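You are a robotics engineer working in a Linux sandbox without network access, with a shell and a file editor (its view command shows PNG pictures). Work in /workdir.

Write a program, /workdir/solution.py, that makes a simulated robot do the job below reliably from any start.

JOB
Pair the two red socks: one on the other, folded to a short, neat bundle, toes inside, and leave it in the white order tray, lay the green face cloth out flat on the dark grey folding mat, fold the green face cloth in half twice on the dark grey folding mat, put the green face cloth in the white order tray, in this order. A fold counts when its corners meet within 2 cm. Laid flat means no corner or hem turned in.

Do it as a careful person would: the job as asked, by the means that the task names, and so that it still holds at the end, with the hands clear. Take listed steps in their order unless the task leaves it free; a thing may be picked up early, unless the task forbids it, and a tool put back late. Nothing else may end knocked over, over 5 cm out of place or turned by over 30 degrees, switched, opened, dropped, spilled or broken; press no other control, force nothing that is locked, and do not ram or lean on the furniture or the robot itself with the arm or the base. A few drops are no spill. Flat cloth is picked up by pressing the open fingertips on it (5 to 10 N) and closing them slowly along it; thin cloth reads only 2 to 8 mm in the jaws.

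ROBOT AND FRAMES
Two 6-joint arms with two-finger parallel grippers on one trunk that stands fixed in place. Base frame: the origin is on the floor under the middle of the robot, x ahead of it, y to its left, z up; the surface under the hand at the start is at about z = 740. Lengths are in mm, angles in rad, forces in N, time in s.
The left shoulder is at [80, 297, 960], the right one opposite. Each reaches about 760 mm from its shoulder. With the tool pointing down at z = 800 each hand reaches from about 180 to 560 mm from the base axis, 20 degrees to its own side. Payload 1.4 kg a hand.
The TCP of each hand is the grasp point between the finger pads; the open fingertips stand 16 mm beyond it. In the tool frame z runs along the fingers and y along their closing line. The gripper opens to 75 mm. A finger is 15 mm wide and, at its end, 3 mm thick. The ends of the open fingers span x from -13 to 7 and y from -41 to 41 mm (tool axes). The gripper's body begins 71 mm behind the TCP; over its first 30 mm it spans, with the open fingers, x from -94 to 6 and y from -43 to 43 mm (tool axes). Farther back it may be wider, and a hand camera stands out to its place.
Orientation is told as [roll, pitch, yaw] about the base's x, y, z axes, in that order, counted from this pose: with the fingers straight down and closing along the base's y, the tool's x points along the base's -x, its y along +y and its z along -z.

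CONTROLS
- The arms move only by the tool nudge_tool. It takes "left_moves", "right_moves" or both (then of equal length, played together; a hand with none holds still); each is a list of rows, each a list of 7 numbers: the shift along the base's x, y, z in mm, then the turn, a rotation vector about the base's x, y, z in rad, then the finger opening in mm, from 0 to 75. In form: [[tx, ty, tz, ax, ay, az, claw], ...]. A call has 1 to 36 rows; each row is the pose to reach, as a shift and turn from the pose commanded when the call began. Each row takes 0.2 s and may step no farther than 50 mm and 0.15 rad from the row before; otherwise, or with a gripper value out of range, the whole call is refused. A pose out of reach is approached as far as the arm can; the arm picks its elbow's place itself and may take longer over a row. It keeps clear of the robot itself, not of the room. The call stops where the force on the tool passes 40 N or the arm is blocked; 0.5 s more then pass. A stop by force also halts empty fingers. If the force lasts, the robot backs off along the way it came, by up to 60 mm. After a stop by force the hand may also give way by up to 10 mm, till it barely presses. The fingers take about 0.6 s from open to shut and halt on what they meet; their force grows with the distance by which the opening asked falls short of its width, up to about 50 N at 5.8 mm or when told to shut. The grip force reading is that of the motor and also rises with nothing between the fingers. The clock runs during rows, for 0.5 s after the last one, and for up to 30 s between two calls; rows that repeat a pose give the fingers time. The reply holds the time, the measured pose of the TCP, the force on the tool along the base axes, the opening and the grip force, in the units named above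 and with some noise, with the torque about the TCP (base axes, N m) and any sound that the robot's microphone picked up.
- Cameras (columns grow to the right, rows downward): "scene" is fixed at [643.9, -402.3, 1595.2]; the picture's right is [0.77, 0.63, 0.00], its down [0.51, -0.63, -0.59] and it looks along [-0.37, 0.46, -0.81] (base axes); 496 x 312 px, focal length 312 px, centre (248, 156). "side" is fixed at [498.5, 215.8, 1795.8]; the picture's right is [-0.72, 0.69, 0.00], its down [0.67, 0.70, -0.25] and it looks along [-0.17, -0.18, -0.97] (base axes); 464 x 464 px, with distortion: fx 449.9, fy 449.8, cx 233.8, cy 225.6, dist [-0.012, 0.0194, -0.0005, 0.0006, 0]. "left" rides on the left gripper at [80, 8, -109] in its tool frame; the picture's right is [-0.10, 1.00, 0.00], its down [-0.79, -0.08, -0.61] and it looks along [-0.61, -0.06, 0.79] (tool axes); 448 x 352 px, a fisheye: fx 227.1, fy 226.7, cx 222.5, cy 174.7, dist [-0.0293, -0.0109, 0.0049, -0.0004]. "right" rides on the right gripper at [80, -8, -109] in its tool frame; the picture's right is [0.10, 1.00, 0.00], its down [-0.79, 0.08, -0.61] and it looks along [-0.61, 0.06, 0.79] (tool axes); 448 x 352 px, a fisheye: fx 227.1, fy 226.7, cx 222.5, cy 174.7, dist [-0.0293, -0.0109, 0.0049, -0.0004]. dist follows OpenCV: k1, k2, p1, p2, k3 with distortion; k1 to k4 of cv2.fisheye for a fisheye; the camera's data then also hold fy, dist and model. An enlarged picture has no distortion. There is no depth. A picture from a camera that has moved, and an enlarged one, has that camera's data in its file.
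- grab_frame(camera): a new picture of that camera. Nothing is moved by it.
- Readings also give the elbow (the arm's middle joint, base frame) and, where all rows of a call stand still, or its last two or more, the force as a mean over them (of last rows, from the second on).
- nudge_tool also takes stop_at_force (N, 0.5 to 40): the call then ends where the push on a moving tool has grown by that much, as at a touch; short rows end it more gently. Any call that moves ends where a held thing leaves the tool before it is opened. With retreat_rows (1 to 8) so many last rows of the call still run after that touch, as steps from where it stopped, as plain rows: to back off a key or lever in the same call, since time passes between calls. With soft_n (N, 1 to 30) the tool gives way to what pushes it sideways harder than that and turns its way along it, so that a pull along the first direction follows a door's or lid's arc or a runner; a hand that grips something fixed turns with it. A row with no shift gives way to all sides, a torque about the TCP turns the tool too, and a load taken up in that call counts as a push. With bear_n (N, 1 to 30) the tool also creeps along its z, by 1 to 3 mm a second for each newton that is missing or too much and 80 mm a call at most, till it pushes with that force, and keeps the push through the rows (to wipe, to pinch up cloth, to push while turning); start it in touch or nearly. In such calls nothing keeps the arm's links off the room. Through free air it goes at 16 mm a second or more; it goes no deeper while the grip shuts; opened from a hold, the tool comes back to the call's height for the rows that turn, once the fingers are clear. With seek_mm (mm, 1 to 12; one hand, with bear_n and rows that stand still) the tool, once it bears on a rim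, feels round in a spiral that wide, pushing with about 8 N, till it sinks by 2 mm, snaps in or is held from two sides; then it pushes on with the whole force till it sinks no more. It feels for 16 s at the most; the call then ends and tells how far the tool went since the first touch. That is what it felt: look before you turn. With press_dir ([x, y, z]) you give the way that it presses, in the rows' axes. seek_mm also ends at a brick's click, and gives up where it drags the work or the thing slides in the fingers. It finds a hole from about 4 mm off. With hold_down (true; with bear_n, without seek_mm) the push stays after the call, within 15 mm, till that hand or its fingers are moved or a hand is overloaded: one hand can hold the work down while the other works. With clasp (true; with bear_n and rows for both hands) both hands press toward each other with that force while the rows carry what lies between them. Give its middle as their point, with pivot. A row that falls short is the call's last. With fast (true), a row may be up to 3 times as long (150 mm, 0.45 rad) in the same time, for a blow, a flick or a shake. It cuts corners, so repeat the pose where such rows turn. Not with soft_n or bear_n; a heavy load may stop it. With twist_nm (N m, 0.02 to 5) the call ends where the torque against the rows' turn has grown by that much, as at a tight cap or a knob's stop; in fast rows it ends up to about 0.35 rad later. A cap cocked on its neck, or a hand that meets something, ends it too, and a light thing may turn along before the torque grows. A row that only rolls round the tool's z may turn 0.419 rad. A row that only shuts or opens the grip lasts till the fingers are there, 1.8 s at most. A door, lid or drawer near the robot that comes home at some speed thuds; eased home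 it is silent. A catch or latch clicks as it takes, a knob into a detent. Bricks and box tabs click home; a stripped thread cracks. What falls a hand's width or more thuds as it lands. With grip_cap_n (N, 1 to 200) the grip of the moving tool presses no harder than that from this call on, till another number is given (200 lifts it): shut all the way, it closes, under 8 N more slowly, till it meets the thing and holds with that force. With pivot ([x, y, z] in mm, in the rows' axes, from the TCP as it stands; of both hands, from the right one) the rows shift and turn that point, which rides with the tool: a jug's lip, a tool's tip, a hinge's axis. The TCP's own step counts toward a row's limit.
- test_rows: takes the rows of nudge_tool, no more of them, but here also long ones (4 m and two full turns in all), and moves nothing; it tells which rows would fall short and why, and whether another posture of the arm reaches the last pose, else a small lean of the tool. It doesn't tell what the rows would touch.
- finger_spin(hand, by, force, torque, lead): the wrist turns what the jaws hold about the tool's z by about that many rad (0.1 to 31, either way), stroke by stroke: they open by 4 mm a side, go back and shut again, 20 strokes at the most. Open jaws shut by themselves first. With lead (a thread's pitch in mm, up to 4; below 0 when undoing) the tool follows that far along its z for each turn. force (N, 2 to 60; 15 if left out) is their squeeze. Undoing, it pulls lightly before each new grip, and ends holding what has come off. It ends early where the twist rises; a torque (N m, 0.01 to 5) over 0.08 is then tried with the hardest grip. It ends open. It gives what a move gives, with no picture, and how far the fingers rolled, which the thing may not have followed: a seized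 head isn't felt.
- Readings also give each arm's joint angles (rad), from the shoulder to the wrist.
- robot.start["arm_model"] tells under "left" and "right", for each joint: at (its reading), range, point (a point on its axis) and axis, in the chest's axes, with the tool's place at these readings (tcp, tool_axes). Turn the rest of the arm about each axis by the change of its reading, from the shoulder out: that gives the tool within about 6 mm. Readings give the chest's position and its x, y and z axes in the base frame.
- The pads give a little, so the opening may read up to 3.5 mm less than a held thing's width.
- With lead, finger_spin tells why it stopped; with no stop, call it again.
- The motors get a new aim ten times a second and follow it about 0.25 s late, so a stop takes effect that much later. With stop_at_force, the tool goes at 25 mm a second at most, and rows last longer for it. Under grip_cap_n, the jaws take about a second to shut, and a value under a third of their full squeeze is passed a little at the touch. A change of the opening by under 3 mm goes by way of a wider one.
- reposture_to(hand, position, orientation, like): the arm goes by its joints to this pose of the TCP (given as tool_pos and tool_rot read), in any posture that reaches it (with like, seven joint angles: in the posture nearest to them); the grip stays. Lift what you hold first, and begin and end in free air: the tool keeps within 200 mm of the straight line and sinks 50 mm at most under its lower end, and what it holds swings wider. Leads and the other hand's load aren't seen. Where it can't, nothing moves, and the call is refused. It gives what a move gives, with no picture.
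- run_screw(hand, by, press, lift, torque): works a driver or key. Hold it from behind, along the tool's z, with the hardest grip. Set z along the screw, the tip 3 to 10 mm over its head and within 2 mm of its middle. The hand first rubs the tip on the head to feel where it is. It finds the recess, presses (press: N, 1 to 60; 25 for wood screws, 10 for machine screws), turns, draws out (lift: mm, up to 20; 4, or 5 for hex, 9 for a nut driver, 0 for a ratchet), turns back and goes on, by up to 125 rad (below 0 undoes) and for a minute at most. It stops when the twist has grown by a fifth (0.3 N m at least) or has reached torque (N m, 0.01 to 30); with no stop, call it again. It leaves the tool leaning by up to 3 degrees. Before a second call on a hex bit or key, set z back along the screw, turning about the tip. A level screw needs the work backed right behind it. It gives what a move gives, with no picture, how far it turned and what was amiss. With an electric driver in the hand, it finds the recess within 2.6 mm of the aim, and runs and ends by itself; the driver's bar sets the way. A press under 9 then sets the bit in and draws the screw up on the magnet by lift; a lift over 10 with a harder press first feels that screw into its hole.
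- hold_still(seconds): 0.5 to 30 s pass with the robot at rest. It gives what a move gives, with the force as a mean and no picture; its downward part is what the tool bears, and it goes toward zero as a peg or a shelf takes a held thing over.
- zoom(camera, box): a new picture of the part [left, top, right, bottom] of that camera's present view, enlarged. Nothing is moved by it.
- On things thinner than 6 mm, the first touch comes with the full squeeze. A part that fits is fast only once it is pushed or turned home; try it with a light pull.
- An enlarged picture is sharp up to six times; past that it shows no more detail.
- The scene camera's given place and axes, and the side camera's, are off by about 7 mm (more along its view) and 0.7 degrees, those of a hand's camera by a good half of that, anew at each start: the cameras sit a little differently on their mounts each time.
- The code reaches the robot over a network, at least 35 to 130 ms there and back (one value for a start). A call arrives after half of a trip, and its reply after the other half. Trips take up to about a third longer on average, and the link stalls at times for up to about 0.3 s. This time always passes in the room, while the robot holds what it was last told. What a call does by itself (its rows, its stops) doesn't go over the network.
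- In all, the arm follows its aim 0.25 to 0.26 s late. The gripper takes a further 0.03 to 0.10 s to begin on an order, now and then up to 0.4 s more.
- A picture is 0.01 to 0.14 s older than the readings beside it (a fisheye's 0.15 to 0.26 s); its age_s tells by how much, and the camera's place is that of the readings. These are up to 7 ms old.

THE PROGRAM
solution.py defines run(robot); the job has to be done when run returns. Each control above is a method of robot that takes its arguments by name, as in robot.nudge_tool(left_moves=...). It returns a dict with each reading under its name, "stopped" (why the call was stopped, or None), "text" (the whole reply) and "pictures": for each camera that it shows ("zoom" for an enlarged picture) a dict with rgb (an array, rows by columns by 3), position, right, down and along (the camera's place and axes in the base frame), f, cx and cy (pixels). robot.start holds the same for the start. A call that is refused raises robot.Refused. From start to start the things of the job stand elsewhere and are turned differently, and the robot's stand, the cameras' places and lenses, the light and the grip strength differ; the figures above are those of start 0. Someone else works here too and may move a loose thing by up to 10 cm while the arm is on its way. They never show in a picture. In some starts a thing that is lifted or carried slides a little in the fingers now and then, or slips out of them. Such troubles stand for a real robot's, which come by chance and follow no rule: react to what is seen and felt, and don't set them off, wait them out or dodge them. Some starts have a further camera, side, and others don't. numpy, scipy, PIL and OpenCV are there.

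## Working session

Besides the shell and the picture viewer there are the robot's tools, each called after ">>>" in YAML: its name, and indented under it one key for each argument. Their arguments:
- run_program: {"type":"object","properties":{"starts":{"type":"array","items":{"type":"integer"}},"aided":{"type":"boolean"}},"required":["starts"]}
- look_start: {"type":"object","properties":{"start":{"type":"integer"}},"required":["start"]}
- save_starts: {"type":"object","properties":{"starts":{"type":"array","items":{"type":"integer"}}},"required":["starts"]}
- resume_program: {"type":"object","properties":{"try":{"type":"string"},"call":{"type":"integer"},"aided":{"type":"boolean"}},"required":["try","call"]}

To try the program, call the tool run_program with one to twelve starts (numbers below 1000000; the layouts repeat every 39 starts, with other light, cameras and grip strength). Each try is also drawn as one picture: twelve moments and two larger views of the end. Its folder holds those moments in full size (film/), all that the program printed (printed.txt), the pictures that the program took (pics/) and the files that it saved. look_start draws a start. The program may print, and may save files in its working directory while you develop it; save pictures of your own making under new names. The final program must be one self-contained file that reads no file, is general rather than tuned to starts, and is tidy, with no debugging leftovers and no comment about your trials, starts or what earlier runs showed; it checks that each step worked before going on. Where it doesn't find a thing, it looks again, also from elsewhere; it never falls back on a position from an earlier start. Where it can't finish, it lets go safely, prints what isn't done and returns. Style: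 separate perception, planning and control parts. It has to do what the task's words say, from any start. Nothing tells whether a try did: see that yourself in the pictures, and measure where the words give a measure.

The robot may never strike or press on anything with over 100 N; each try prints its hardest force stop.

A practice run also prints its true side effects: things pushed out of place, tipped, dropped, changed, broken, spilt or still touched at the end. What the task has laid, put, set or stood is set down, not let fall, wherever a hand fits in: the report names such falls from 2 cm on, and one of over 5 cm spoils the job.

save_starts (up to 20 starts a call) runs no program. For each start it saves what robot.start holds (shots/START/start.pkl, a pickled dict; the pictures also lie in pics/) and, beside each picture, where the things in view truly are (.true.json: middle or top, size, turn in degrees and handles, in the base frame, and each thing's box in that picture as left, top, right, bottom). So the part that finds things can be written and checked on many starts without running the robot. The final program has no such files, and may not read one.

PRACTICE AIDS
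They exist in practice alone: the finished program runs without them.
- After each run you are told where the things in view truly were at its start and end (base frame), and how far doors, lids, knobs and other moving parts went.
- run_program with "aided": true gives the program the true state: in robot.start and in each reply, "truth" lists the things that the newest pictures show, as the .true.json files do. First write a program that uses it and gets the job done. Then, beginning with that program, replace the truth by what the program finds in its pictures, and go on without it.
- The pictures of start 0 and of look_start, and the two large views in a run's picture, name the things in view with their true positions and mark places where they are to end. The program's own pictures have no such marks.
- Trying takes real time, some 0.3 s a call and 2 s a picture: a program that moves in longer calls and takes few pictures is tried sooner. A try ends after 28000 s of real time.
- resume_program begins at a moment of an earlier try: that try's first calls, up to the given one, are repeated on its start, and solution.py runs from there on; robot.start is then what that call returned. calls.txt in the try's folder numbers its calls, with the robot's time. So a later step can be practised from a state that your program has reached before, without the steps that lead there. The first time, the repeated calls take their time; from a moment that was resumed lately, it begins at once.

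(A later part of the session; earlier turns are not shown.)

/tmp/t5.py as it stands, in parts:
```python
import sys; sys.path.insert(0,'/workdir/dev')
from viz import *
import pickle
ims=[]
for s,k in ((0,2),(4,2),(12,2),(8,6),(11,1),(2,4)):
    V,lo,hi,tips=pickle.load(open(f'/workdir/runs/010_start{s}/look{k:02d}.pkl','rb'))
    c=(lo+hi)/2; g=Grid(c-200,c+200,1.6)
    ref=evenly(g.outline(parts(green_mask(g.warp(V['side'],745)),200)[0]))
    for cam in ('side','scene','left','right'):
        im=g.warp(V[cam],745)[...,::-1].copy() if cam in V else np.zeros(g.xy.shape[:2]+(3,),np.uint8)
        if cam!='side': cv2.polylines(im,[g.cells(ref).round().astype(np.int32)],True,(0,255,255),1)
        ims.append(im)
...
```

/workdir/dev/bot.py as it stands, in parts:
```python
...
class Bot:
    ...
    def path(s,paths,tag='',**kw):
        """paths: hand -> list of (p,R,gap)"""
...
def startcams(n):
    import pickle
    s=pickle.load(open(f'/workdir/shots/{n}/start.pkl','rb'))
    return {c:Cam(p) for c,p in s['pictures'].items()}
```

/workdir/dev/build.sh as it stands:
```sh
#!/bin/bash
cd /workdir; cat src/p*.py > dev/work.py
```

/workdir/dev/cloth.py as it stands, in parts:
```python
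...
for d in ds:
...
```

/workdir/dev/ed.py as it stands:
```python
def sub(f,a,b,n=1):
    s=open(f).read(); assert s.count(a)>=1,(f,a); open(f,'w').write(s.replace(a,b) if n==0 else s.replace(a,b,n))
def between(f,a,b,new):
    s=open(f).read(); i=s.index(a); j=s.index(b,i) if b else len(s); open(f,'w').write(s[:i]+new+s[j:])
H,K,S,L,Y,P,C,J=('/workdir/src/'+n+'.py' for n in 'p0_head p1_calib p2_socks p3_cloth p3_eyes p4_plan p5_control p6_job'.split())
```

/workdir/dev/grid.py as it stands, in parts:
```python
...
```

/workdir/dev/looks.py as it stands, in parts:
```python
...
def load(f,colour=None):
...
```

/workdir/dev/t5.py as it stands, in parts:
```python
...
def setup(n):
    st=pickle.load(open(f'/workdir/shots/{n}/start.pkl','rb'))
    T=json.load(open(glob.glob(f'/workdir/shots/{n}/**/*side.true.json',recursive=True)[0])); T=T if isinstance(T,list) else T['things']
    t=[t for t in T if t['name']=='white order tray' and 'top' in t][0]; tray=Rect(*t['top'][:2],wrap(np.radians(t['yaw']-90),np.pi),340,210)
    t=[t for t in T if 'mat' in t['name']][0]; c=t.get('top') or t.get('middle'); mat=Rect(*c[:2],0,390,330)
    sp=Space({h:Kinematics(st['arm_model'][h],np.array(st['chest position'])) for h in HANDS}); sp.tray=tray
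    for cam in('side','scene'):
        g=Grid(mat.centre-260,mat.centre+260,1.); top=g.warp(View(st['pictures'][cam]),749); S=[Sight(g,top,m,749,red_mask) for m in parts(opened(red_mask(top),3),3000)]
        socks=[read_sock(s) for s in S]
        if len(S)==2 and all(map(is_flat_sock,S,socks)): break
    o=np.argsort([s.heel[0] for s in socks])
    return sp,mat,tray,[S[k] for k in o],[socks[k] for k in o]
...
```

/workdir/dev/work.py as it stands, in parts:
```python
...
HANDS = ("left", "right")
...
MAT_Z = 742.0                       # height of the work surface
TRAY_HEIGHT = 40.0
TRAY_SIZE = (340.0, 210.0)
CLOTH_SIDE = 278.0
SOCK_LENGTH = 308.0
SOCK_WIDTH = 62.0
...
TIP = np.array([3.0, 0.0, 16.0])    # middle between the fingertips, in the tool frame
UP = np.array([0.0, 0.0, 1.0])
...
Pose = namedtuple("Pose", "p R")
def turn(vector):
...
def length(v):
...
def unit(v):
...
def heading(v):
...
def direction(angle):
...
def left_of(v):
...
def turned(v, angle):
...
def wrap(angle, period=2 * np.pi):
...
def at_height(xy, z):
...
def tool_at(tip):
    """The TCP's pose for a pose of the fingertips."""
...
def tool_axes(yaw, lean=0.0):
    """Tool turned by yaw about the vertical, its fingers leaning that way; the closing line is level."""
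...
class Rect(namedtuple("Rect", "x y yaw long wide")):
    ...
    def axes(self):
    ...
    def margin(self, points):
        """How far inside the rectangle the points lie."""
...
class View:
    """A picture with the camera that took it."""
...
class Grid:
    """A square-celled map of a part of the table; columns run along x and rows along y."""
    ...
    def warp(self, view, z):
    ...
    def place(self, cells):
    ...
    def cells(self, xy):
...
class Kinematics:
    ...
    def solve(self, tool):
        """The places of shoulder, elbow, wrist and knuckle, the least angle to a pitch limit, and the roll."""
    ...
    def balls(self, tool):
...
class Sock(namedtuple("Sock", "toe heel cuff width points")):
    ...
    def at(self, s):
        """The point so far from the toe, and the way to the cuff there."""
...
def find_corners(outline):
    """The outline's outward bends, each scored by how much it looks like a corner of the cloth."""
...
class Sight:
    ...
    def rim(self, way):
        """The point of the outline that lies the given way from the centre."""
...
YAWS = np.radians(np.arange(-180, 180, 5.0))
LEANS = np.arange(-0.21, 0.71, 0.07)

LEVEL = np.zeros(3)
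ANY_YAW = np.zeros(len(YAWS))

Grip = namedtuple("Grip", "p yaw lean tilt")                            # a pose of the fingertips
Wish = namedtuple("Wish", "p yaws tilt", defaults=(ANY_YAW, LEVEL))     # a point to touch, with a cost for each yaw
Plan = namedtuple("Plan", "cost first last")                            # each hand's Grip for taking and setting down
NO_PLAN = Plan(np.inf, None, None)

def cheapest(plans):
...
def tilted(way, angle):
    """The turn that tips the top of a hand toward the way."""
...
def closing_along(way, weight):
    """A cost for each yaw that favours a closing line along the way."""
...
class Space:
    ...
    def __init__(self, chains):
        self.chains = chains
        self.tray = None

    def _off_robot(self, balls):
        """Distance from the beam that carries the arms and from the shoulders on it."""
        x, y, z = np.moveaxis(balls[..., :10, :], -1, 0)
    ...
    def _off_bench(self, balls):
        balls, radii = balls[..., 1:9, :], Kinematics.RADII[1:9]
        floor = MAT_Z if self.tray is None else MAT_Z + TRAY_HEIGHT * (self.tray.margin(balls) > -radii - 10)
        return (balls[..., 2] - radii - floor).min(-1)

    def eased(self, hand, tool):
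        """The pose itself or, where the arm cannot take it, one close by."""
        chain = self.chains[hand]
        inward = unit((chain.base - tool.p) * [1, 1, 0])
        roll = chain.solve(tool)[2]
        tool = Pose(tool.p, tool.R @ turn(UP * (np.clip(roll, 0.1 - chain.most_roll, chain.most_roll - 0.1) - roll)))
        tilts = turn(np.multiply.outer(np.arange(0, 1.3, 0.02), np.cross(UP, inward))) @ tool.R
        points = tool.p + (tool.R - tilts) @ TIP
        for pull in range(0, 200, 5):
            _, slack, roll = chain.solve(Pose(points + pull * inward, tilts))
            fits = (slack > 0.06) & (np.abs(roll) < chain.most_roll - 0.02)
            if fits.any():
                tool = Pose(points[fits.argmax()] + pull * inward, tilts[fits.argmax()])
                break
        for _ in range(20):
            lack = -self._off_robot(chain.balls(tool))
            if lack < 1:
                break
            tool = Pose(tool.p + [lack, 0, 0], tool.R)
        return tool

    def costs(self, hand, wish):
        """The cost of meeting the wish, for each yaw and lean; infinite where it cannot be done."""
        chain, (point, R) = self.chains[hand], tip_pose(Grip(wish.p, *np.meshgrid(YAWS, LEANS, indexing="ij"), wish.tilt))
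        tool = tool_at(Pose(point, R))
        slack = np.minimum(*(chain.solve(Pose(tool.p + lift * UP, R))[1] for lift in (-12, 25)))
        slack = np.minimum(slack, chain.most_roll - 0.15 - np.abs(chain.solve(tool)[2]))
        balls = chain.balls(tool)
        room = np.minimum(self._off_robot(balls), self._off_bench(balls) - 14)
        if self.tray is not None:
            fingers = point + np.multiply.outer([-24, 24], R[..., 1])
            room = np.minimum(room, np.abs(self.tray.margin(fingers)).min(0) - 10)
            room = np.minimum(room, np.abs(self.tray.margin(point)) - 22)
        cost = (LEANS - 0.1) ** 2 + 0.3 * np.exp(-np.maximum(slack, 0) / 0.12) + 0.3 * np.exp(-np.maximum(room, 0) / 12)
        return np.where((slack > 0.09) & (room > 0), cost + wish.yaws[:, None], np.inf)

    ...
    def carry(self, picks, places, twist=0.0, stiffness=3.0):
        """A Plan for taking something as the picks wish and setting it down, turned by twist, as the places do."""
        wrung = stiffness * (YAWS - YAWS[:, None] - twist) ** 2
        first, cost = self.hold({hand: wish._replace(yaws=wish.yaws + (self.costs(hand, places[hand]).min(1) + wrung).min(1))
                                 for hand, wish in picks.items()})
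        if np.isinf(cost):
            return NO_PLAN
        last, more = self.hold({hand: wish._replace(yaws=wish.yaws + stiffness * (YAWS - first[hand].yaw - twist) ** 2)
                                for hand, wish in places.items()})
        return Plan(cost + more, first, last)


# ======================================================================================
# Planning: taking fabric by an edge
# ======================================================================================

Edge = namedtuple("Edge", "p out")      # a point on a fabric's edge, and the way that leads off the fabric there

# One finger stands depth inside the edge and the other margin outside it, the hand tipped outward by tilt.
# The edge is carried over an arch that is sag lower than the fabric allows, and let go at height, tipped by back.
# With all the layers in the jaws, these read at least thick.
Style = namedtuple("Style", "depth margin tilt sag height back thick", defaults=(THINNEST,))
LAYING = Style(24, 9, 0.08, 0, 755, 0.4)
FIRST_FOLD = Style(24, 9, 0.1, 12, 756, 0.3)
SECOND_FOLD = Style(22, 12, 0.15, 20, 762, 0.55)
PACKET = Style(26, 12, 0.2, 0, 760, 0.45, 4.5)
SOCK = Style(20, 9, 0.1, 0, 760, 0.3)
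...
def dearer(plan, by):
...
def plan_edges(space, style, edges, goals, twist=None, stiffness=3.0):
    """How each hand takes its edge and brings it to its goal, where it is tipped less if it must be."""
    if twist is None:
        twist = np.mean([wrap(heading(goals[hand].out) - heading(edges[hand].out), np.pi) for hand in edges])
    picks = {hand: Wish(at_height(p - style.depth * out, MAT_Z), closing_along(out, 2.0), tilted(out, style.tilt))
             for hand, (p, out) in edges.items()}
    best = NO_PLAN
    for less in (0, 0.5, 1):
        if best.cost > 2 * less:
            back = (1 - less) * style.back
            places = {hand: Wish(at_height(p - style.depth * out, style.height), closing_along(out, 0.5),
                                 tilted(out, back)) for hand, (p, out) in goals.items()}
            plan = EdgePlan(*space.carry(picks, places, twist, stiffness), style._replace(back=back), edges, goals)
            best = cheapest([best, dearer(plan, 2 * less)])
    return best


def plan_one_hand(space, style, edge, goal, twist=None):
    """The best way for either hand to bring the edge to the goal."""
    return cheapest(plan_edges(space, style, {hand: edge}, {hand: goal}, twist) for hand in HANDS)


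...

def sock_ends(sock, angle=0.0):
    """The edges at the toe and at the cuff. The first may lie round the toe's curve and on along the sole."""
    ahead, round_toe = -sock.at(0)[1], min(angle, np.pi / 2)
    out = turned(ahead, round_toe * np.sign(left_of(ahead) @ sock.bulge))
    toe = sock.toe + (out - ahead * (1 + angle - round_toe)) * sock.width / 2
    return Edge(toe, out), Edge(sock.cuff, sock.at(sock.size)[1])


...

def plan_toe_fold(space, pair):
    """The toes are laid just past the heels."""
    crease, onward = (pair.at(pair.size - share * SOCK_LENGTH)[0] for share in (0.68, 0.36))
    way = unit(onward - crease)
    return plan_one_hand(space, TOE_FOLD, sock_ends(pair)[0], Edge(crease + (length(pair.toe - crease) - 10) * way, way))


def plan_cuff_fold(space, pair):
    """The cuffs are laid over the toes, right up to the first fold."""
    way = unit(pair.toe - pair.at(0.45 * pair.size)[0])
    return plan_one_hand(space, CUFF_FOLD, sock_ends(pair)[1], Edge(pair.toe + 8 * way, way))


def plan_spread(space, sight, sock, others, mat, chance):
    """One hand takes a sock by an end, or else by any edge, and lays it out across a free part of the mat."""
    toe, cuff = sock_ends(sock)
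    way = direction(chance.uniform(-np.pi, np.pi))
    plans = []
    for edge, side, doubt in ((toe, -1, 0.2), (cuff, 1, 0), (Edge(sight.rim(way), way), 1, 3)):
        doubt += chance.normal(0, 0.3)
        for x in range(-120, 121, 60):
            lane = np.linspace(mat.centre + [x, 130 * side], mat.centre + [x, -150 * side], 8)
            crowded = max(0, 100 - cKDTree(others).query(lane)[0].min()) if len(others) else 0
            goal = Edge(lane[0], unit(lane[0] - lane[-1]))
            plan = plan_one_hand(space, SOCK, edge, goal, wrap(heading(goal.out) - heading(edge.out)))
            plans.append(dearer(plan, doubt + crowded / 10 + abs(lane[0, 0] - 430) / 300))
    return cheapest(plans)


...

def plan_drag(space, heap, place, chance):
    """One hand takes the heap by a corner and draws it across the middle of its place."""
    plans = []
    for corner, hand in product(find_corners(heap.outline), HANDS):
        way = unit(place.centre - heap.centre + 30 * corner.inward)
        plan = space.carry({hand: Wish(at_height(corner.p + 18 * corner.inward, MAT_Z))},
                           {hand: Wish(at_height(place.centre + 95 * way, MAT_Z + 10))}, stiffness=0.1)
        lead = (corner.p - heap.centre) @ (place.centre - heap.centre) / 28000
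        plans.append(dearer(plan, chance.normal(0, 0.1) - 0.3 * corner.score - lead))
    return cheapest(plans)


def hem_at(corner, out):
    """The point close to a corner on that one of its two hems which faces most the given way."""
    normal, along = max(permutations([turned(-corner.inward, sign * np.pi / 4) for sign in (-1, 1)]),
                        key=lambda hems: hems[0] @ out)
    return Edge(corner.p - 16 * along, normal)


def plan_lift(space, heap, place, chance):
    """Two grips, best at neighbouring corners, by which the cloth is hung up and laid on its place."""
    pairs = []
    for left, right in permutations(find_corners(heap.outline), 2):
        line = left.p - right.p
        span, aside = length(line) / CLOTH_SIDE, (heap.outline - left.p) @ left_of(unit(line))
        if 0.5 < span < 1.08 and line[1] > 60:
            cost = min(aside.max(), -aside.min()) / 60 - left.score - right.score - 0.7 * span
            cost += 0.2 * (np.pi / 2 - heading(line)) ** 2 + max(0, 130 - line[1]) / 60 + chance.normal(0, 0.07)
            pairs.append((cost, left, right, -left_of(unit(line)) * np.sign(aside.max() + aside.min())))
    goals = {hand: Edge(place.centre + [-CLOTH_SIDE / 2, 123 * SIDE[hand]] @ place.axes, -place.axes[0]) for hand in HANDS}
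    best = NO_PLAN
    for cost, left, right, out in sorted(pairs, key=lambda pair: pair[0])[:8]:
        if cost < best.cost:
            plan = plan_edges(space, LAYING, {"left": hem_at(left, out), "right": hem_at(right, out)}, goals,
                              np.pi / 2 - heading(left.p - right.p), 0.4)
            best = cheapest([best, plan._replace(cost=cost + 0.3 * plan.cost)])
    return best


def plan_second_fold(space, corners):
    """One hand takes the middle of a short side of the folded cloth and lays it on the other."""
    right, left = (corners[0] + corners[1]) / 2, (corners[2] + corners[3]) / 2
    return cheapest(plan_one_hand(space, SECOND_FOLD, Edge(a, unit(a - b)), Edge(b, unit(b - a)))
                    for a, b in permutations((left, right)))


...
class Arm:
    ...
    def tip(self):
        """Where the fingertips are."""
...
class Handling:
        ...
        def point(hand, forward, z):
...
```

View /workdir/dev/m1.png

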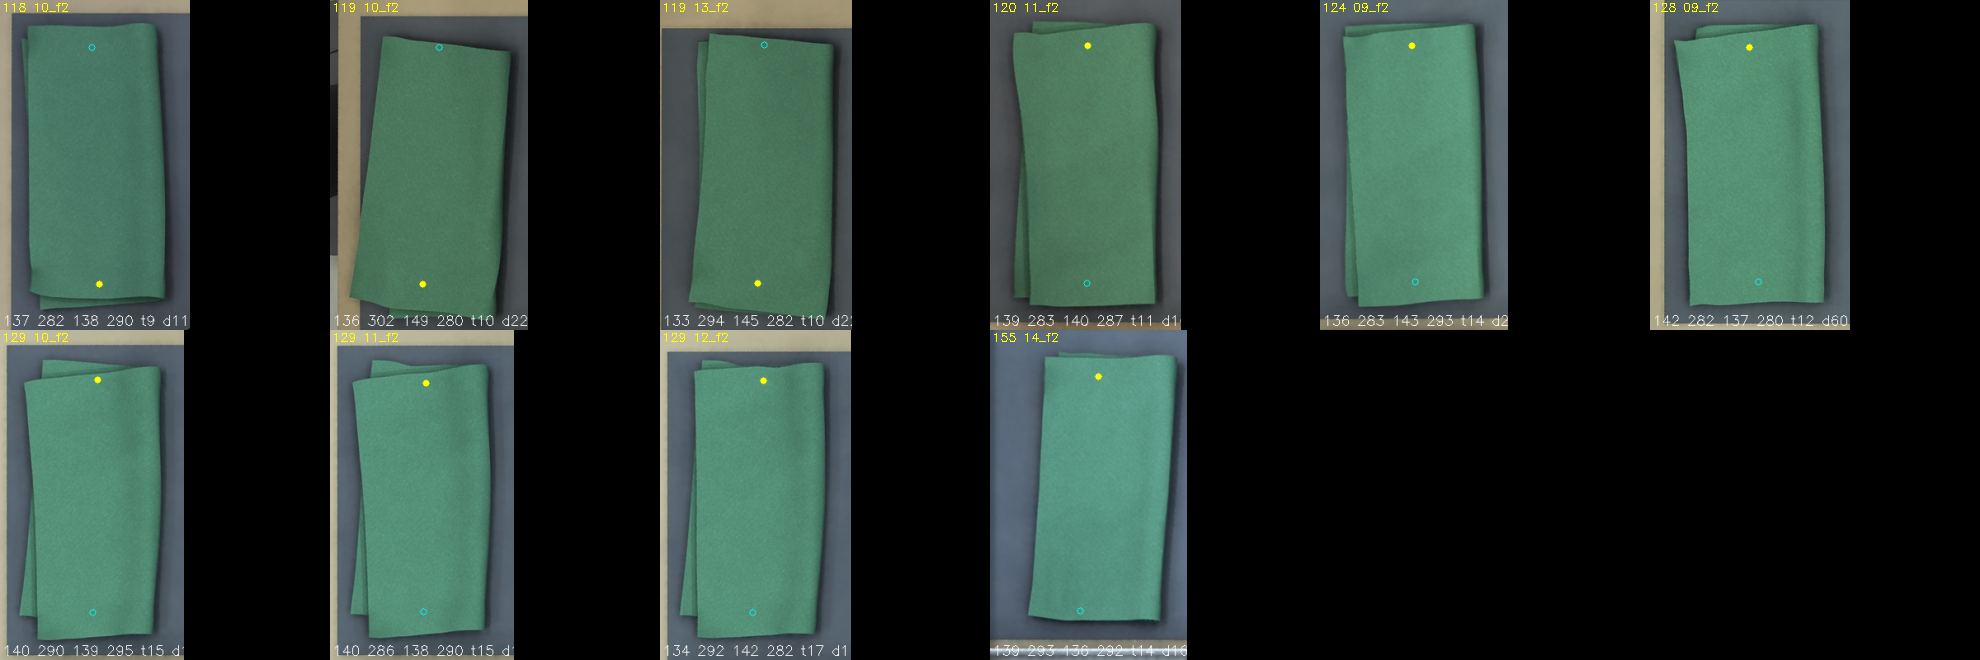

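```bash
cd /workdir && ls runs/022_start118 runs/022_start118/film | tr '\n' ' '; ls runs/022_start118/pics | head -8; cat dev/hook.py; grep -l truth dev/*.py; cat runs/022_start118/printed.txt | tail -30 | cut -c1-400
```

```text
runs/022_start118: calls.txt film film.png log.txt look01.pkl look02.pkl look03.pkl look04.pkl look05.pkl look06.pkl look07.pkl look08.pkl look09.pkl look10.pkl look11.pkl look12.pkl pics printed.txt rec.pkl s01_stack.png s02_toe.png s03_cuff.png s04_stow.png s04x_hang.png s05_end.png s06_drag.png s07_drag.png s08_lay_out.png s09_f1.png s10_f2.png s11_stow.png s11x_hang.png s12_end.png solution.py  runs/022_start118/film: 00_0s.png 01_23s.png 02_42s.png 03_60s.png 04_77s.png 05_95s.png 06_114s.png 07_139s.png 08_170s.png 09_201s.png 10_239s.png 11_276s.png 000_left.json
000_left.png
000_right.json
000_right.png
000_scene.json
000_scene.png
000_side.json
000_side.png
"""development harness: logs every call, keeps the truth"""
import sys,os,pickle,time,json
import numpy as np, cv2
np.set_printoptions(precision=1,suppress=True,linewidth=200)
class Spy:
    def __init__(s,robot):
        s.r=robot; s.start=robot.start; s.Refused=robot.Refused; s.n=0; s.truth=robot.start.get('truth'); s.f=open('log.txt','w'); s.rec=[]; s.t0=time.time(); s.clock=0; s.body=None; s.quiet=False
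        s.number=int(os.getcwd().split('start')[-1].split('_')[0])
    def log(s,*a): print(*a,file=s.f,flush=True)
    def __getattr__(s,name):
        def call(**kw):
            r=getattr(s.r,name)(**kw); s.n+=1
            if r.get('truth'): s.truth=r['truth']
            s.clock=r.get('clock',s.clock)
            if name in('nudge_tool','hold_still'):
                s.rec.append((s.n,name,kw,{k:v for k,v in r.items() if k not in('pictures','truth','text')}))
                t=f"#{s.n} [{s.clock:.0f}|{time.time()-s.t0:.0f}] {name[:5]} {({k:v for k,v in kw.items() if 'moves' not in k and k!='press_dir'}) or ''}"
                for h in('left','right'):
                    if h+'_moves' in kw:
                        p=r[h+'_tool_pos']
                        if s.body:
                            s.body.arms[h].update(r); p=s.body.arms[h].tip.p
                        t+=f" {h[0].upper()}{len(kw[h+'_moves'])} {np.array(p)} Fz={r[h+'_contact_force'][2]} g={r[h+'_finger_gap']}/{r[h+'_gripper_force']:.0f}"
                if r['stopped']: t+=' STOP '+r['stopped'][:90]
                for k in r:
                    if 'reach' in k or 'sound' in k or 'clear' in k: t+=f' !{k[:24]}: {str(r[k])[-90:]}'
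                s.log(t)
            return r
        return call
    def things(s,name): return [t for t in (s.truth or []) if t['name']==name]
    def save(s): pickle.dump(s.rec,open('rec.pkl','wb'))
def saveimg(name,rgb): cv2.imwrite(name+'.png',np.ascontiguousarray(rgb[...,::-1]))
def begin(robot,fresh=False):
    import work as W
    spy=Spy(robot); b=W.Body(spy); spy.body=b
    f=f'/workdir/dev/cal_{spy.number}.pkl'
    if fresh or not os.path.exists(f):
        shots=W.calibrate(b); pickle.dump((b.calibration,shots),open(f,'wb'))
    else: b.use(pickle.load(open(f,'rb'))[0])
    return spy,b
def resume(robot):
    import work as W
    spy=Spy(robot); st=pickle.load(open(f'/workdir/shots/{spy.number}/start.pkl','rb'))
    spy.start=st; b=W.Body(spy); spy.body=b; b.use(pickle.load(open(f'/workdir/dev/cal_{spy.number}.pkl','rb'))[0])
    b.wait(0.5)
    for a in b.arms.values(): a.command=a.read; a.gap=a.opening if a.opening>20 else 0
    return spy,b
def snap(b,name,centre,rad=150,h=60,cams=('scene','side')):
    import work as W
    c=np.array(centre[:2],float); ims=[]
    for cam in cams:
        if cam in W.HANDS: ims.append(b.raw_picture(cam).rgb)
        elif cam in b.plain: ims.append(b.close_up(cam,W.box_points(c-rad,c+rad,h)).rgb)
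    b.robot.k=getattr(b.robot,'__dict__').get('k',0)+1
    for cam,im in zip(cams,ims): saveimg(f's{b.robot.k:02d}_{name}_{cam}',im)
dev/bot.py
dev/col.py
dev/hook.py
273s stack toe cuff stow OK drag !not in the drag lay_out f1 f2 stow OK
```

```bash
cd /workdir && grep -n truth dev/bot.py dev/col.py | head; cat > /tmp/a.py <<'E'
import sys; sys.path.insert(0,'/workdir/dev')
from work import *
import pickle,json,glob
ims=[]
for n in (3,4,5,6):
    st=pickle.load(open(f'/workdir/shots/{n}/start.pkl','rb'))
    T=json.load(open(glob.glob(f'/workdir/shots/{n}/**/*side.true.json',recursive=True)[0])); T=T if isinstance(T,list) else T['things']
    t=[t for t in T if 'cloth' in t['name']][0]; v=View(st['pictures']['side']); c=np.array(t['centre'][:2])
    g=Grid(c-160,c+160,1.); im=np.ascontiguousarray(g.warp(v,750)[...,::-1])
    for k,p in enumerate(t['corners']): cv2.putText(im,str(k),tuple(int(x) for x in g.cells(p)),0,.4,(0,255,255)); cv2.circle(im,tuple(int(x) for x in g.cells(p)),2,(0,0,255),-1)
    ims.append(im)
cv2.imwrite('/workdir/dev/m1.png',np.hstack(ims))
E
python /tmp/a.py
```

```text
dev/bot.py:59:        r=s.r.grab_frame(camera=c); s.truth=r.get('truth'); return Cam(r['pictures'][c])
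dev/bot.py:66:        r=s.r.zoom(camera=c,box=box); s.truth=r.get('truth'); return Cam(r['pictures']['zoom'])
dev/bot.py:67:    def things(s,name): return [t for t in (s.truth or []) if t['name']==name]
dev/col.py:3:def truth(s):
dev/col.py:13:    T=truth(s); cams=startcams(s)
```

View /workdir/dev/m1.png

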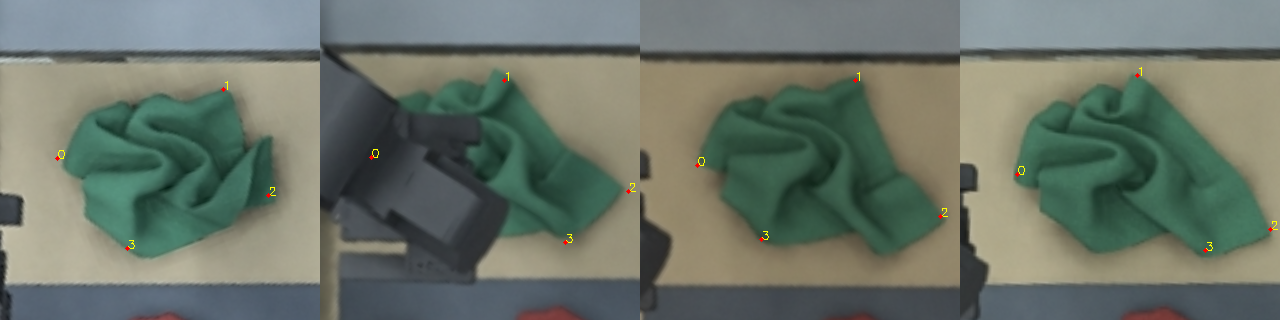

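```bash
cd /workdir && python dev/cloth.py 022 119,121,124,129,155,128 160 12 1
```

```text
(no output)
```

View /workdir/dev/m1.png

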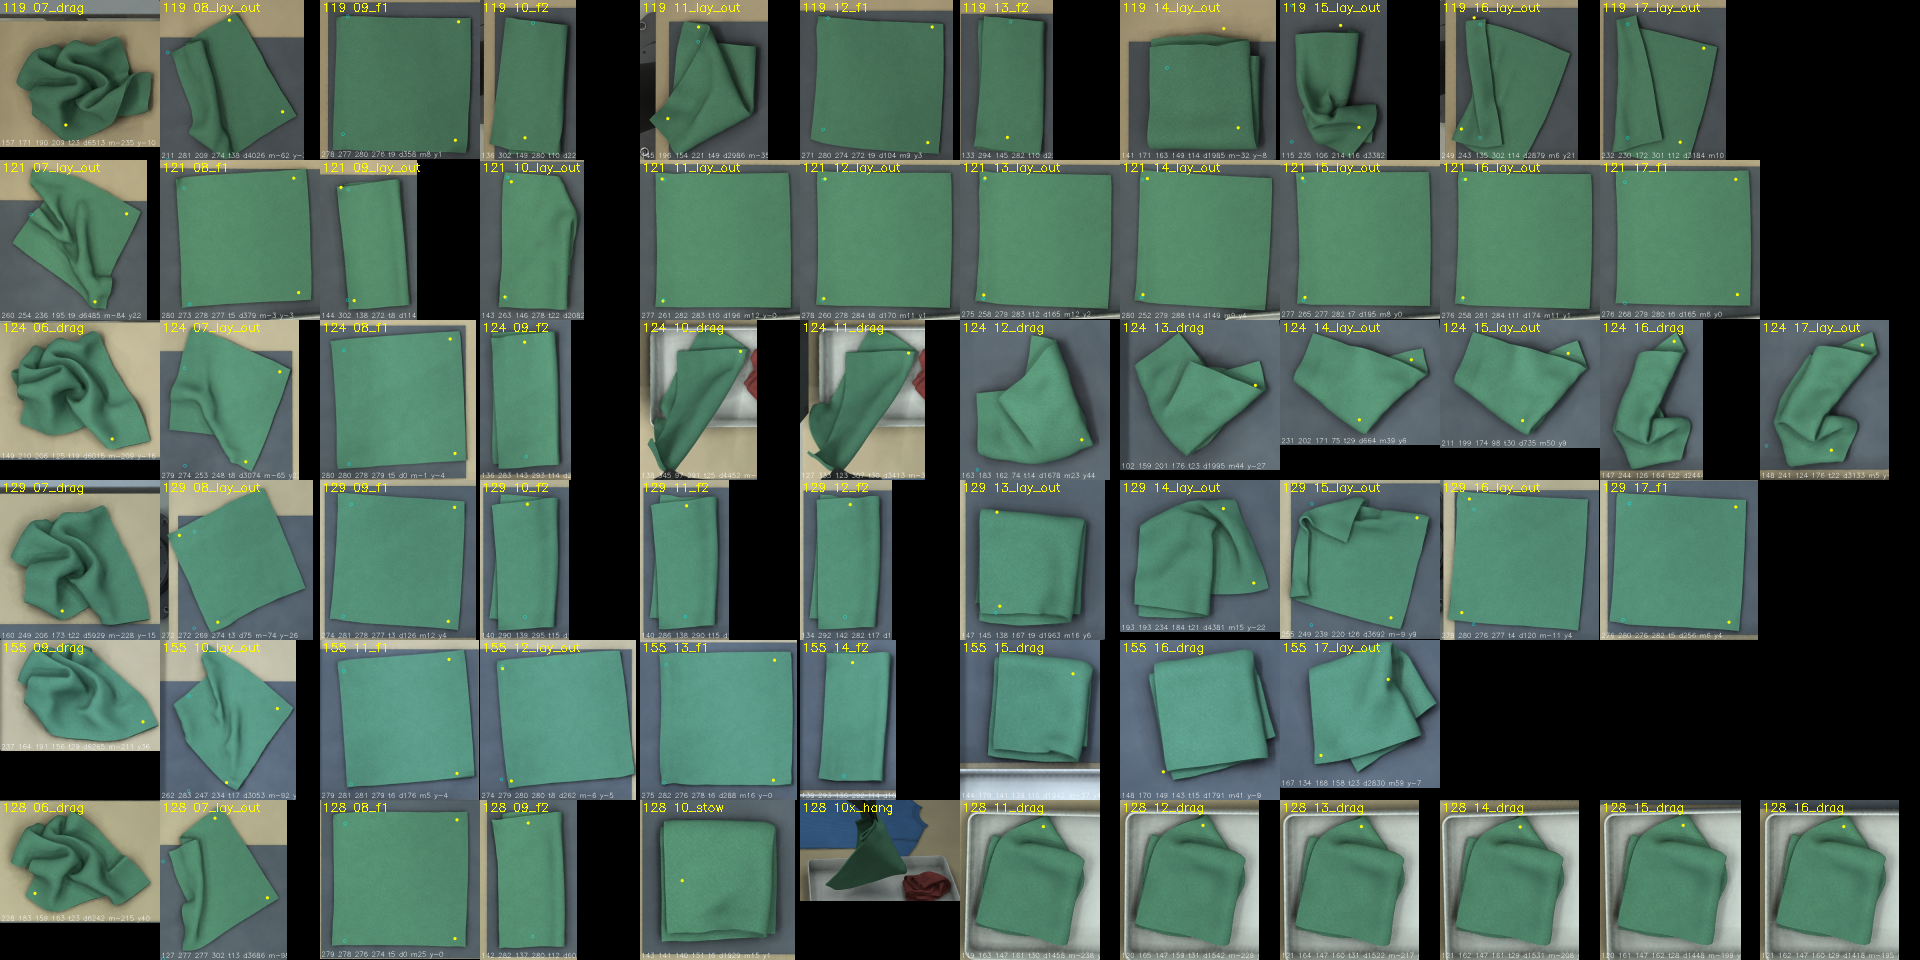

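```bash
cd /workdir && grep -n -B3 -A1 "SETBACK" runs/022_start137/log.txt | cut -c1-260 | tail -32; grep -n -B2 "SETBACK" runs/022_start129/log.txt | cut -c1-250 | head -24; python dev/grid.py 022 "s*x_hang.png" 6 300
```

```text
97-#108 [166|1701] nudge {'grip_cap_n': 45} R2 [549.1 -33.8 746.7] Fz=3.5 g=3.4/54
98-#109 [167|1715] nudge  R4 [551.  -31.1 770.2] Fz=-0.4 g=3.4/54
99-#110 [171|1743] nudge  R33 [546.8  27.5 822.9] Fz=-3.1 g=3.4/54 STOP stopped in row 17 (right hand): the arm was blocked; the commanded pose is now the measure
100:SETBACK stopped in row 17 (right hand): the arm was blocked; the commanded pose is now the measured one
101-#111 [172|1753] nudge  L1 [261.6 496.9 932.9] Fz=-0.7 g=39.9/0
--
106-== LOOK 7 call 118 [a14.7 206x135 s254] at [568.2  48.7] tray [404. 216.]
107-== DO spread 0.4 r[512.1   9.2]y135l8>[353.4  39.9]y-10
108-#120 [191|1831] nudge  R23 [523.1  14.5 875.7] Fz=1.8 g=28.4/0 !right hand out of reach,: row 20 (row 20: joint 4 at its end (1 is at the shoulder); short by 7.0 mm and 0.017 rad)
109:SETBACK right hand out of reach, approached as far as the arm can
110-#121 [192|1832] nudge  L1 [261.4 497.2 932.8] Fz=-1.5 g=39.9/0 R1 [507.9   3.9 843.7] Fz=0.1 g=39.7/0
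--
118-close_in r [-5.  -3.2 16.3] > [-0.4  0.6  4.4]
119-#131 [209|1878] nudge  R2 [500.7   9.  745.4] Fz=8.5 g=29.6/0
120-#132 [211|1900] nudge {'grip_cap_n': 200} R7 [513.8  19.8 746. ] Fz=10.3 g=3.9/0 !right hand out of reach,: row 6 (row 6: the arm can't take that pose from this posture; short by 5.0 mm and 0.0 rad)
121:SETBACK right hand out of reach, approached as far as the arm can
122-#133 [212|1908] nudge  L1 [261.1 497.3 932.9] Fz=-1.7 g=39.9/0
84-#100 [136|1191] nudge {'grip_cap_n': 45} L3 [545.8 -54.6 744.7] Fz=1.5 g=0.0/42
85-#101 [138|1197] nudge  L3 [541.1 -49.4 748. ] Fz=-2.9 g=0.0/42
86:SETBACK the fabric is not in the fingers
--
134-#151 [211|1459] nudge  L3 [572.4 255.5 765.1] Fz=-1.1 g=1.9/55 R3 [596.8  28.9 784.5] Fz=0.5 g=2.7/55
135-#152 [214|1479] nudge  L15 [364.6 249.1 803. ] Fz=0.2 g=1.9/55 R15 [382.    4.5 796.7] Fz=-0.5 g=0.2/39 STOP stopped in row 13 (right hand): the held thing left the tool; the commanded pose is now th
136:SETBACK stopped in row 13 (right hand): the held thing left the tool; the commanded pose is now the measured one
--
151-#168 [238|1562] nudge {'grip_cap_n': 45} L2 [404.9  -5.3 746.9] Fz=4.5 g=0.1/42
152-#169 [240|1568] nudge  L3 [394.9   6.1 759.2] Fz=-0.2 g=0.1/42 STOP stopped in row 3 (left hand): the held thing left the tool; the commanded pose is now the 
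153:SETBACK stopped in row 3 (left hand): the held thing left the tool; the commanded pose is now the measured one
--
169-#185 [261|1630] nudge  L5 [398.4  -9.2 802.6] Fz=-2.4 g=29.6/0
170-#186 [265|1635] nudge  L15 [258.  500.9 941.5] Fz=-0.9 g=40.2/0
171:SETBACK the fabric is not in the fingers
--
207-#223 [317|1827] nudge  L8 [ 717.6  196.  1042.6] Fz=-1.4 g=3.9/55 R8 [ 718.8   70.2 1034.7] Fz=-0.1 g=3.0/55
208-#224 [320|1854] nudge  L17 [471.1 202.2 809.5] Fz=-1.7 g=3.9/55 R17 [455.5  73.  813.1] Fz=0.3 g=3.0/55 !left hand out of reach, : row 11 (row 11: the arm would meet the other arm; short by 18.0 mm and 0.017 rad) !right hand out of reach,: row 11
209:SETBACK left hand out of reach, approached as far as the arm can
--
292-#308 [451|2229] nudge {'grip_cap_n': 45} L3 [577.7 255.8 743.9] Fz=1.0 g=0.0/2 R3 [588.5  31.5 744.3] Fz=0.6 g=2.4/54
293-#309 [453|2234] nudge  L4 [557.9 252.2 761.6] Fz=2.0 g=0.0/0 R4 [577.6  26.9 756.1] Fz=0.8 g=2.2/55 STOP stopped in row 4 (left hand): the held thing left the tool; the commanded pose is now the 
294:SETBACK stopped in row 4 (left hand): the held thing left the tool; the commanded pose is now the measured one
```

View /workdir/dev/m1.png

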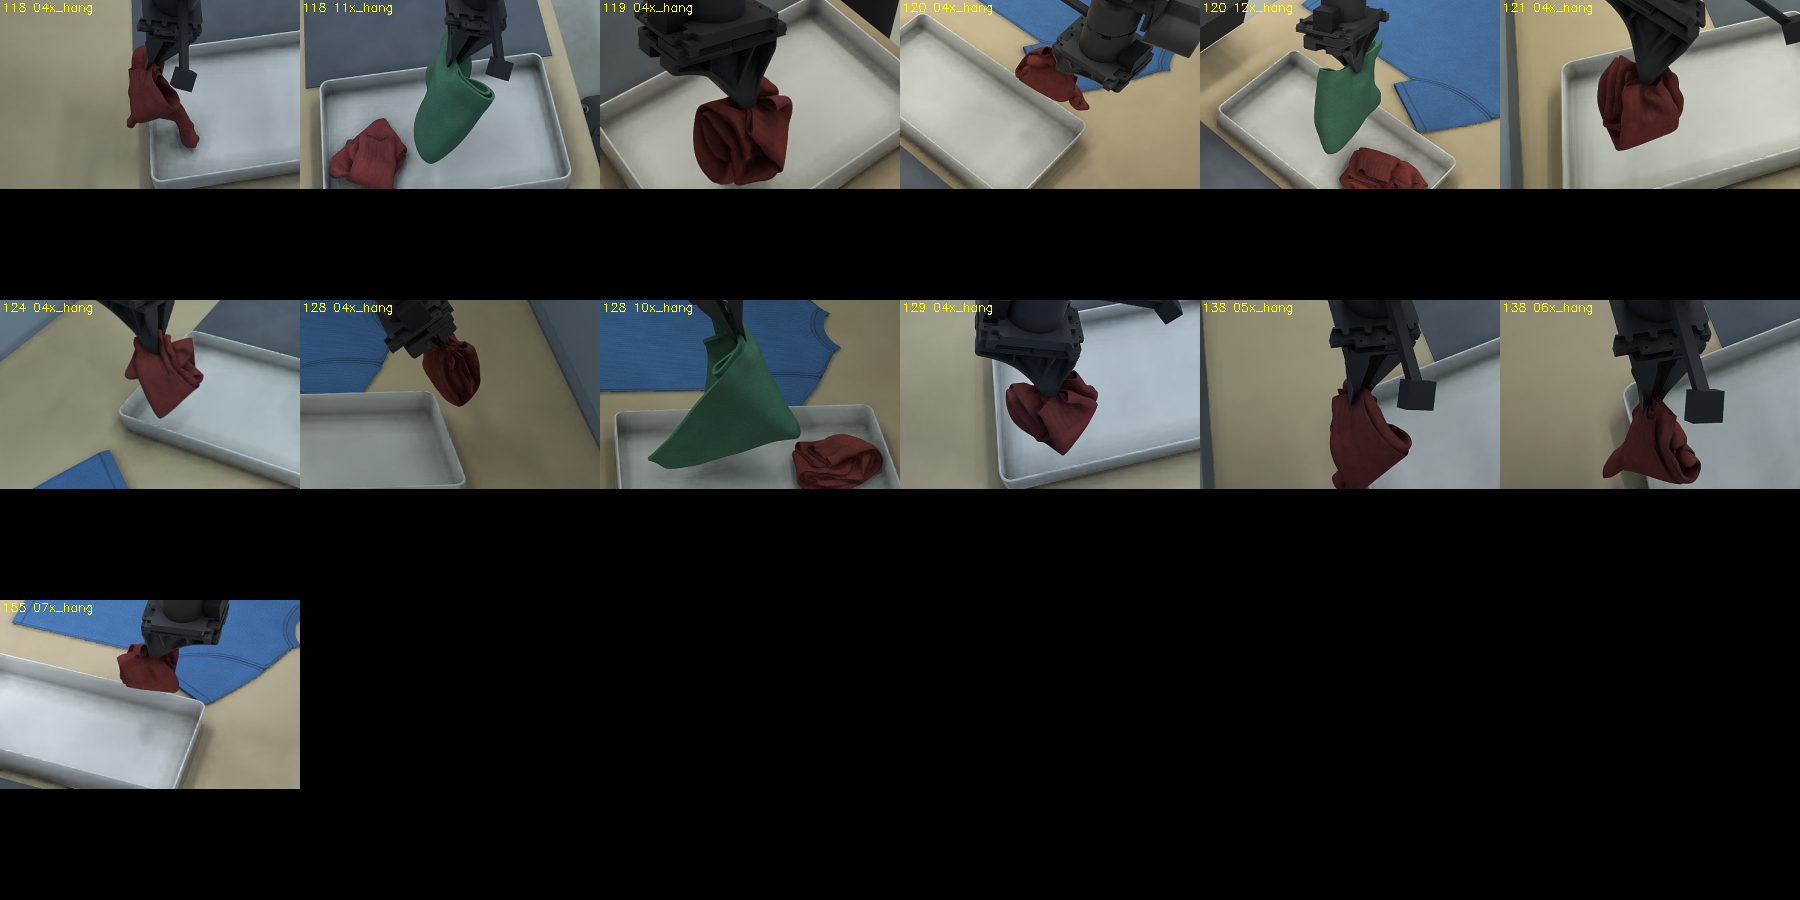

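```bash
cd /workdir && cp -r src dev/src_022 && cat > /tmp/e.py <<'E'
import sys; sys.path.insert(0,'/workdir/dev')
from ed import *
sub(P,'LEANS = np.arange(-0.21, 0.71, 0.07)','LEANS = np.arange(-0.49, 0.71, 0.07)')
between(P,'Grip = namedtuple("Grip"','NO_PLAN = Plan','''Grip = namedtuple("Grip", "p yaw lean tilt")    # a pose of the fingertips
Wish = namedtuple("Wish", "p yaws tilt span")   # a point for one finger, a cost for each yaw, the way to the other finger
Plan = namedtuple("Plan", "cost first last")    # each hand's Grip for taking and for setting down
''')
sub(P,'''LEVEL = np.zeros(3)
ANY_YAW = np.zeros(len(YAWS))
''','''LEVEL = np.zeros(3)
CAMERA = np.array([80.0, 0.0, -109.0])      # in the tool frame
CLEAR_VIEW = 0.235                          # the middle of what a hand's camera sees past the fingers, off their line
''')
between(P,'    def eased(self','        """The pose itself','''    def _off_tray(self, tip, span):
        """Distance of the open fingers' lower parts from the tray's wall."""
        outer = np.sign(tip.R[..., :2, 1] @ span)[..., None, None]
        sides = np.array([[x, y, -up] for up in (0, 45) for x in (-10 - up / 4, 10) for y in (-4, length(span) + 4)])
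        sides = np.where([False, True, False], outer * sides, sides)
        inside = self.tray.margin(tip.p + sides @ np.swapaxes(tip.R, -1, -2))
        return np.maximum(inside.min(-1) - TRAY_WALL, -inside.max(-1))

    def eased(self, hand, tool):
''')
sub(P,'fits = (slack > 0.06)','fits = (slack > 0.09)')
between(P,'        room = np.minimum(self._off_robot(balls), self._off_bench','        cost = (LEANS','''        room = np.min([self._off_robot(balls), self._off_bench(balls) - 14,
                       self._off_tray(Pose(point, R), wish.span) - self.caution], axis=0)
''')
sub(P,'''        self.tray = None

''','''        self.tray = None
        self.caution = 8.0      # the least room between a finger and the tray

''')
sub(P,"floor = MAT_Z if self.tray is None else MAT_Z + TRAY_HEIGHT * (self.tray.margin(balls) > -radii - 10)","floor = MAT_Z + TRAY_HEIGHT * (self.tray.margin(balls) > -radii - 10)")
sub(P,'''        return Plan(cost + more, first, last)
''','''        return Plan(cost + more, first, last)

    def lookout(self, point, distance):
        """The hand, and the pose of its fingertips, whose camera looks most steeply down on the point."""
        options = []
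        for hand, chain in self.chains.items():
            yaws, tilts = np.meshgrid(YAWS, np.arange(0, 0.9, 0.05))
            inward = unit((chain.base - point) * [1, 1, 0])
            R = turn(np.multiply.outer(tilts, np.cross(UP, inward))) @ tool_axes(yaws, -CLEAR_VIEW)
            tool = Pose(point - R @ (CAMERA + distance * np.array([-np.sin(CLEAR_VIEW), 0, np.cos(CLEAR_VIEW)])), R)
            _, slack, roll = chain.solve(tool)
            fits = (slack > 0.12) & (np.abs(roll) < chain.most_roll - 0.2) & (self._off_robot(chain.balls(tool)) > 20)
            cost = np.where(fits, tilts + 0.02 * np.abs(roll), np.inf)
            k = np.unravel_index(cost.argmin(), cost.shape)
            options.append((cost[k], hand, Pose(tool.p[k] + R[k] @ TIP, R[k])))
        return min(options)[1:]
''')
sub(H,'TRAY_SIZE = (340.0, 210.0)\n','TRAY_SIZE = (340.0, 210.0)\nTRAY_WALL = 6.0\n')
between(P,'    picks = {hand: Wish(at_height(p - style','    best = NO_PLAN','''    picks = {hand: Wish(at_height(p - style.depth * out, MAT_Z), closing_along(out, 2.0), tilted(out, style.tilt),
                        (style.depth + style.margin) * out) for hand, (p, out) in edges.items()}
''')
sub(P,'tilted(out, back)) for hand','tilted(out, back), 22 * out) for hand')
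between(P,'def sock_ends(','def plan_toe_fold','''def toe_edge(sock, angle=0.0):
    """The edge at the toe, or so far round the toe's curve toward the sole."""
    ahead = -sock.at(0)[1]
    out = turned(ahead, angle * np.sign(left_of(ahead) @ sock.bulge))
    return Edge(sock.toe + (out - ahead) * sock.width / 2, out)


def cuff_edge(sock, sideways=False):
    """The edge at the cuff's end, or close to it on the side away from the heel."""
    way = sock.at(sock.size)[1]
    out = -left_of(way) * np.sign(left_of(way) @ sock.bulge)
    return Edge(sock.cuff - 24 * way + out * sock.width / 2, out) if sideways else Edge(sock.cuff, way)


def plan_stack(space, socks):
    """Both hands take one sock at its ends and lay it on the other. Returns the plan and the lower sock."""
    best = (NO_PLAN, None)
    for angle, sideways, (upper, lower) in product((0, 0.35, 0.7, -0.7, -1.57), (False, True), permutations(socks)):
        twist = wrap(heading(lower.cuff - lower.toe) - heading(upper.cuff - upper.toe))
        hands = HANDS if lower.toe[1] > lower.cuff[1] else HANDS[::-1]
        edges, goals = ({hand: (toe_edge(sock, angle), cuff_edge(sock, sideways))[hands.index(hand)] for hand in HANDS}
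                        for sock in (upper, lower))
        awkward = 2 * abs(angle) + sideways + abs(lower.heel[0] - 450) / 60
        awkward += max(0, space.tray.margin(lower.points).max() + 45) / 10
        if awkward < best[0].cost and abs(twist) < 1.6 and goals["left"].p[1] - goals["right"].p[1] > 100:
            plan = dearer(plan_edges(space, SOCK, edges, goals, twist), awkward)
            best = (plan, lower) if plan.cost < best[0].cost else best
    return best


''')
sub(P,'sock_ends(pair)[0]','toe_edge(pair)')
sub(P,'sock_ends(pair)[1]','cuff_edge(pair)')
sub(P,'''    toe, cuff = sock_ends(sock)
''','')
sub(P,'((toe, -1, 0.2), (cuff, 1, 0), (Edge','((toe_edge(sock), -1, 0.2), (cuff_edge(sock), 1, 0), (Edge')
sub(P,"def plan_one_hand(space, style, edge, goal, twist=None):","def plan_one_hand(space, style, edge, goal, twist=None, stiffness=3.0):")
sub(P,"{hand: edge}, {hand: goal}, twist) for hand in HANDS)","{hand: edge}, {hand: goal}, twist, stiffness) for hand in HANDS)")
sub(P,"SECOND_FOLD = Style(22, 12, 0.15, 20, 762, 0.55)","SECOND_FOLD = Style(22, 12, 0.15, 20, 762, 0.55, 2.9)")
between(P,'def plan_drag(','def plan_lift(','''def hem_at(corner, out):
    """The point close to a corner on that one of its two hems which faces most the given way."""
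    normal, along = max(permutations([turned(-corner.inward, sign * np.pi / 4) for sign in (-1, 1)]),
                        key=lambda hems: hems[0] @ out)
    return Edge(corner.p - 16 * along, normal)


def plan_draw(space, heap, goal, leading, chance):
    """One hand takes the heap by a corner, best by one that lies the leading way, or else by any edge."""
    options = [(2 + chance.random(), Edge(heap.rim(way), way)) for way in direction(chance.uniform(0, 7) + np.arange(6))]
    for corner, sign in product(find_corners(heap.outline), (-1, 1)):
        cost = chance.normal(0, 0.1) - 0.3 * corner.score - (corner.p - heap.centre) @ leading / 28000
        options.append((cost, hem_at(corner, sign * left_of(corner.inward))))
    best = NO_PLAN
    for cost, edge in sorted(options, key=lambda option: option[0]):
        if cost < best.cost:
            plan = plan_one_hand(space, LAYING, edge, goal, wrap(heading(goal.out) - heading(edge.out)), 0.1)
            best = cheapest([best, plan._replace(cost=cost + 0.5 * plan.cost)])
    return best


def plan_drag(space, heap, place, chance):
    """The heap is drawn across the middle of its place."""
    way = unit(place.centre - heap.centre)
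    return plan_draw(space, heap, Edge(place.centre + 115 * way, way), place.centre - heap.centre, chance)


def plan_shake_out(space, heap, place, chance):
    """The heap is hung up, so that it falls open, and laid down toward the robot."""
    return plan_draw(space, heap, Edge(place.centre - 150 * place.axes[0], -place.axes[0]), np.zeros(2), chance)


''')
sub(P,'if 0.5 < span < 1.08 and','if 0.63 < span < 1.08 and')
E
python /tmp/e.py && bash dev/build.sh && cat > /tmp/a.py <<'E'
import sys; sys.path.insert(0,'/workdir/dev')
from t5 import *
sp,mat,tray,S,socks=setup(3)
for pt in ([400,-70],[420,30],[450,130],[450,-70],[350,0],[330,365],[420,440]):
    o=''
    for d in (450,330,260):
        h,p=sp.lookout(at_height(pt,742),d); cam=tool_at(p).p+p.R@CAMERA
        o+=f' | {h[0]} tip{p.p} cam{cam} tilt {np.degrees(np.arccos(unit(cam-at_height(pt,742))[2])):.0f} yaw {np.degrees(heading(-p.R[:,0])):.0f}'
    print(pt,o)
E
python /tmp/a.py
```

```text
[400, -70]  | r tip[ 331.  -72. 1048.] cam[ 363.  -95. 1190.] tilt 6 yaw 159 | r tip[ 423. -110.  933.] cam[ 400.  -70. 1072.] tilt 0 yaw -60 | r tip[388. -26. 863.] cam[ 400.  -70. 1002.] tilt 0 yaw 105
[420, 30]  | l tip[ 391.  103. 1046.] cam[ 366.   70. 1187.] tilt 9 yaw 78 | l tip[439.  71. 933.] cam[ 420.   30. 1072.] tilt 0 yaw 65 | l tip[397. -10. 863.] cam[ 420.   30. 1002.] tilt 0 yaw -120
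[450, 130]  | l tip[ 373.  119. 1046.] cam[ 388.  157. 1187.] tilt 9 yaw -138 | l tip[427.  90. 933.] cam[ 450.  130. 1072.] tilt 0 yaw -120 | l tip[442.  85. 863.] cam[ 450.  130. 1002.] tilt 0 yaw -100
[450, -70]  | r tip[ 371.  -71. 1046.] cam[ 392. -104. 1187.] tilt 9 yaw 148 | r tip[418. -38. 933.] cam[ 450.  -70. 1072.] tilt 0 yaw 135 | r tip[431. -29. 863.] cam[ 450.  -70. 1002.] tilt 0 yaw 115
[350, 0]  | l tip[ 337.   67. 1048.] cam[ 319.   32. 1190.] tilt 6 yaw 79 | l tip[315. -29. 933.] cam[ 350.    0. 1072.] tilt 0 yaw -140 | l tip[327. -40. 863.] cam[ 350.    0. 1002.] tilt 0 yaw -120
[330, 365]  | r tip[ 315.  212. 1015.] cam[ 256.  184. 1147.] tilt 26 yaw -32 | l tip[346. 408. 933.] cam[ 330.  365. 1072.] tilt 0 yaw 70 | l tip[374. 377. 863.] cam[ 330.  365. 1002.] tilt 0 yaw 15
[420, 440]  | l tip[ 379.  385. 1048.] cam[ 378.  424. 1190.] tilt 6 yaw -104 | l tip[439. 399. 933.] cam[ 420.  440. 1072.] tilt 0 yaw -65 | l tip[455. 411. 863.] cam[ 420.  440. 1002.] tilt 0 yaw -40
```

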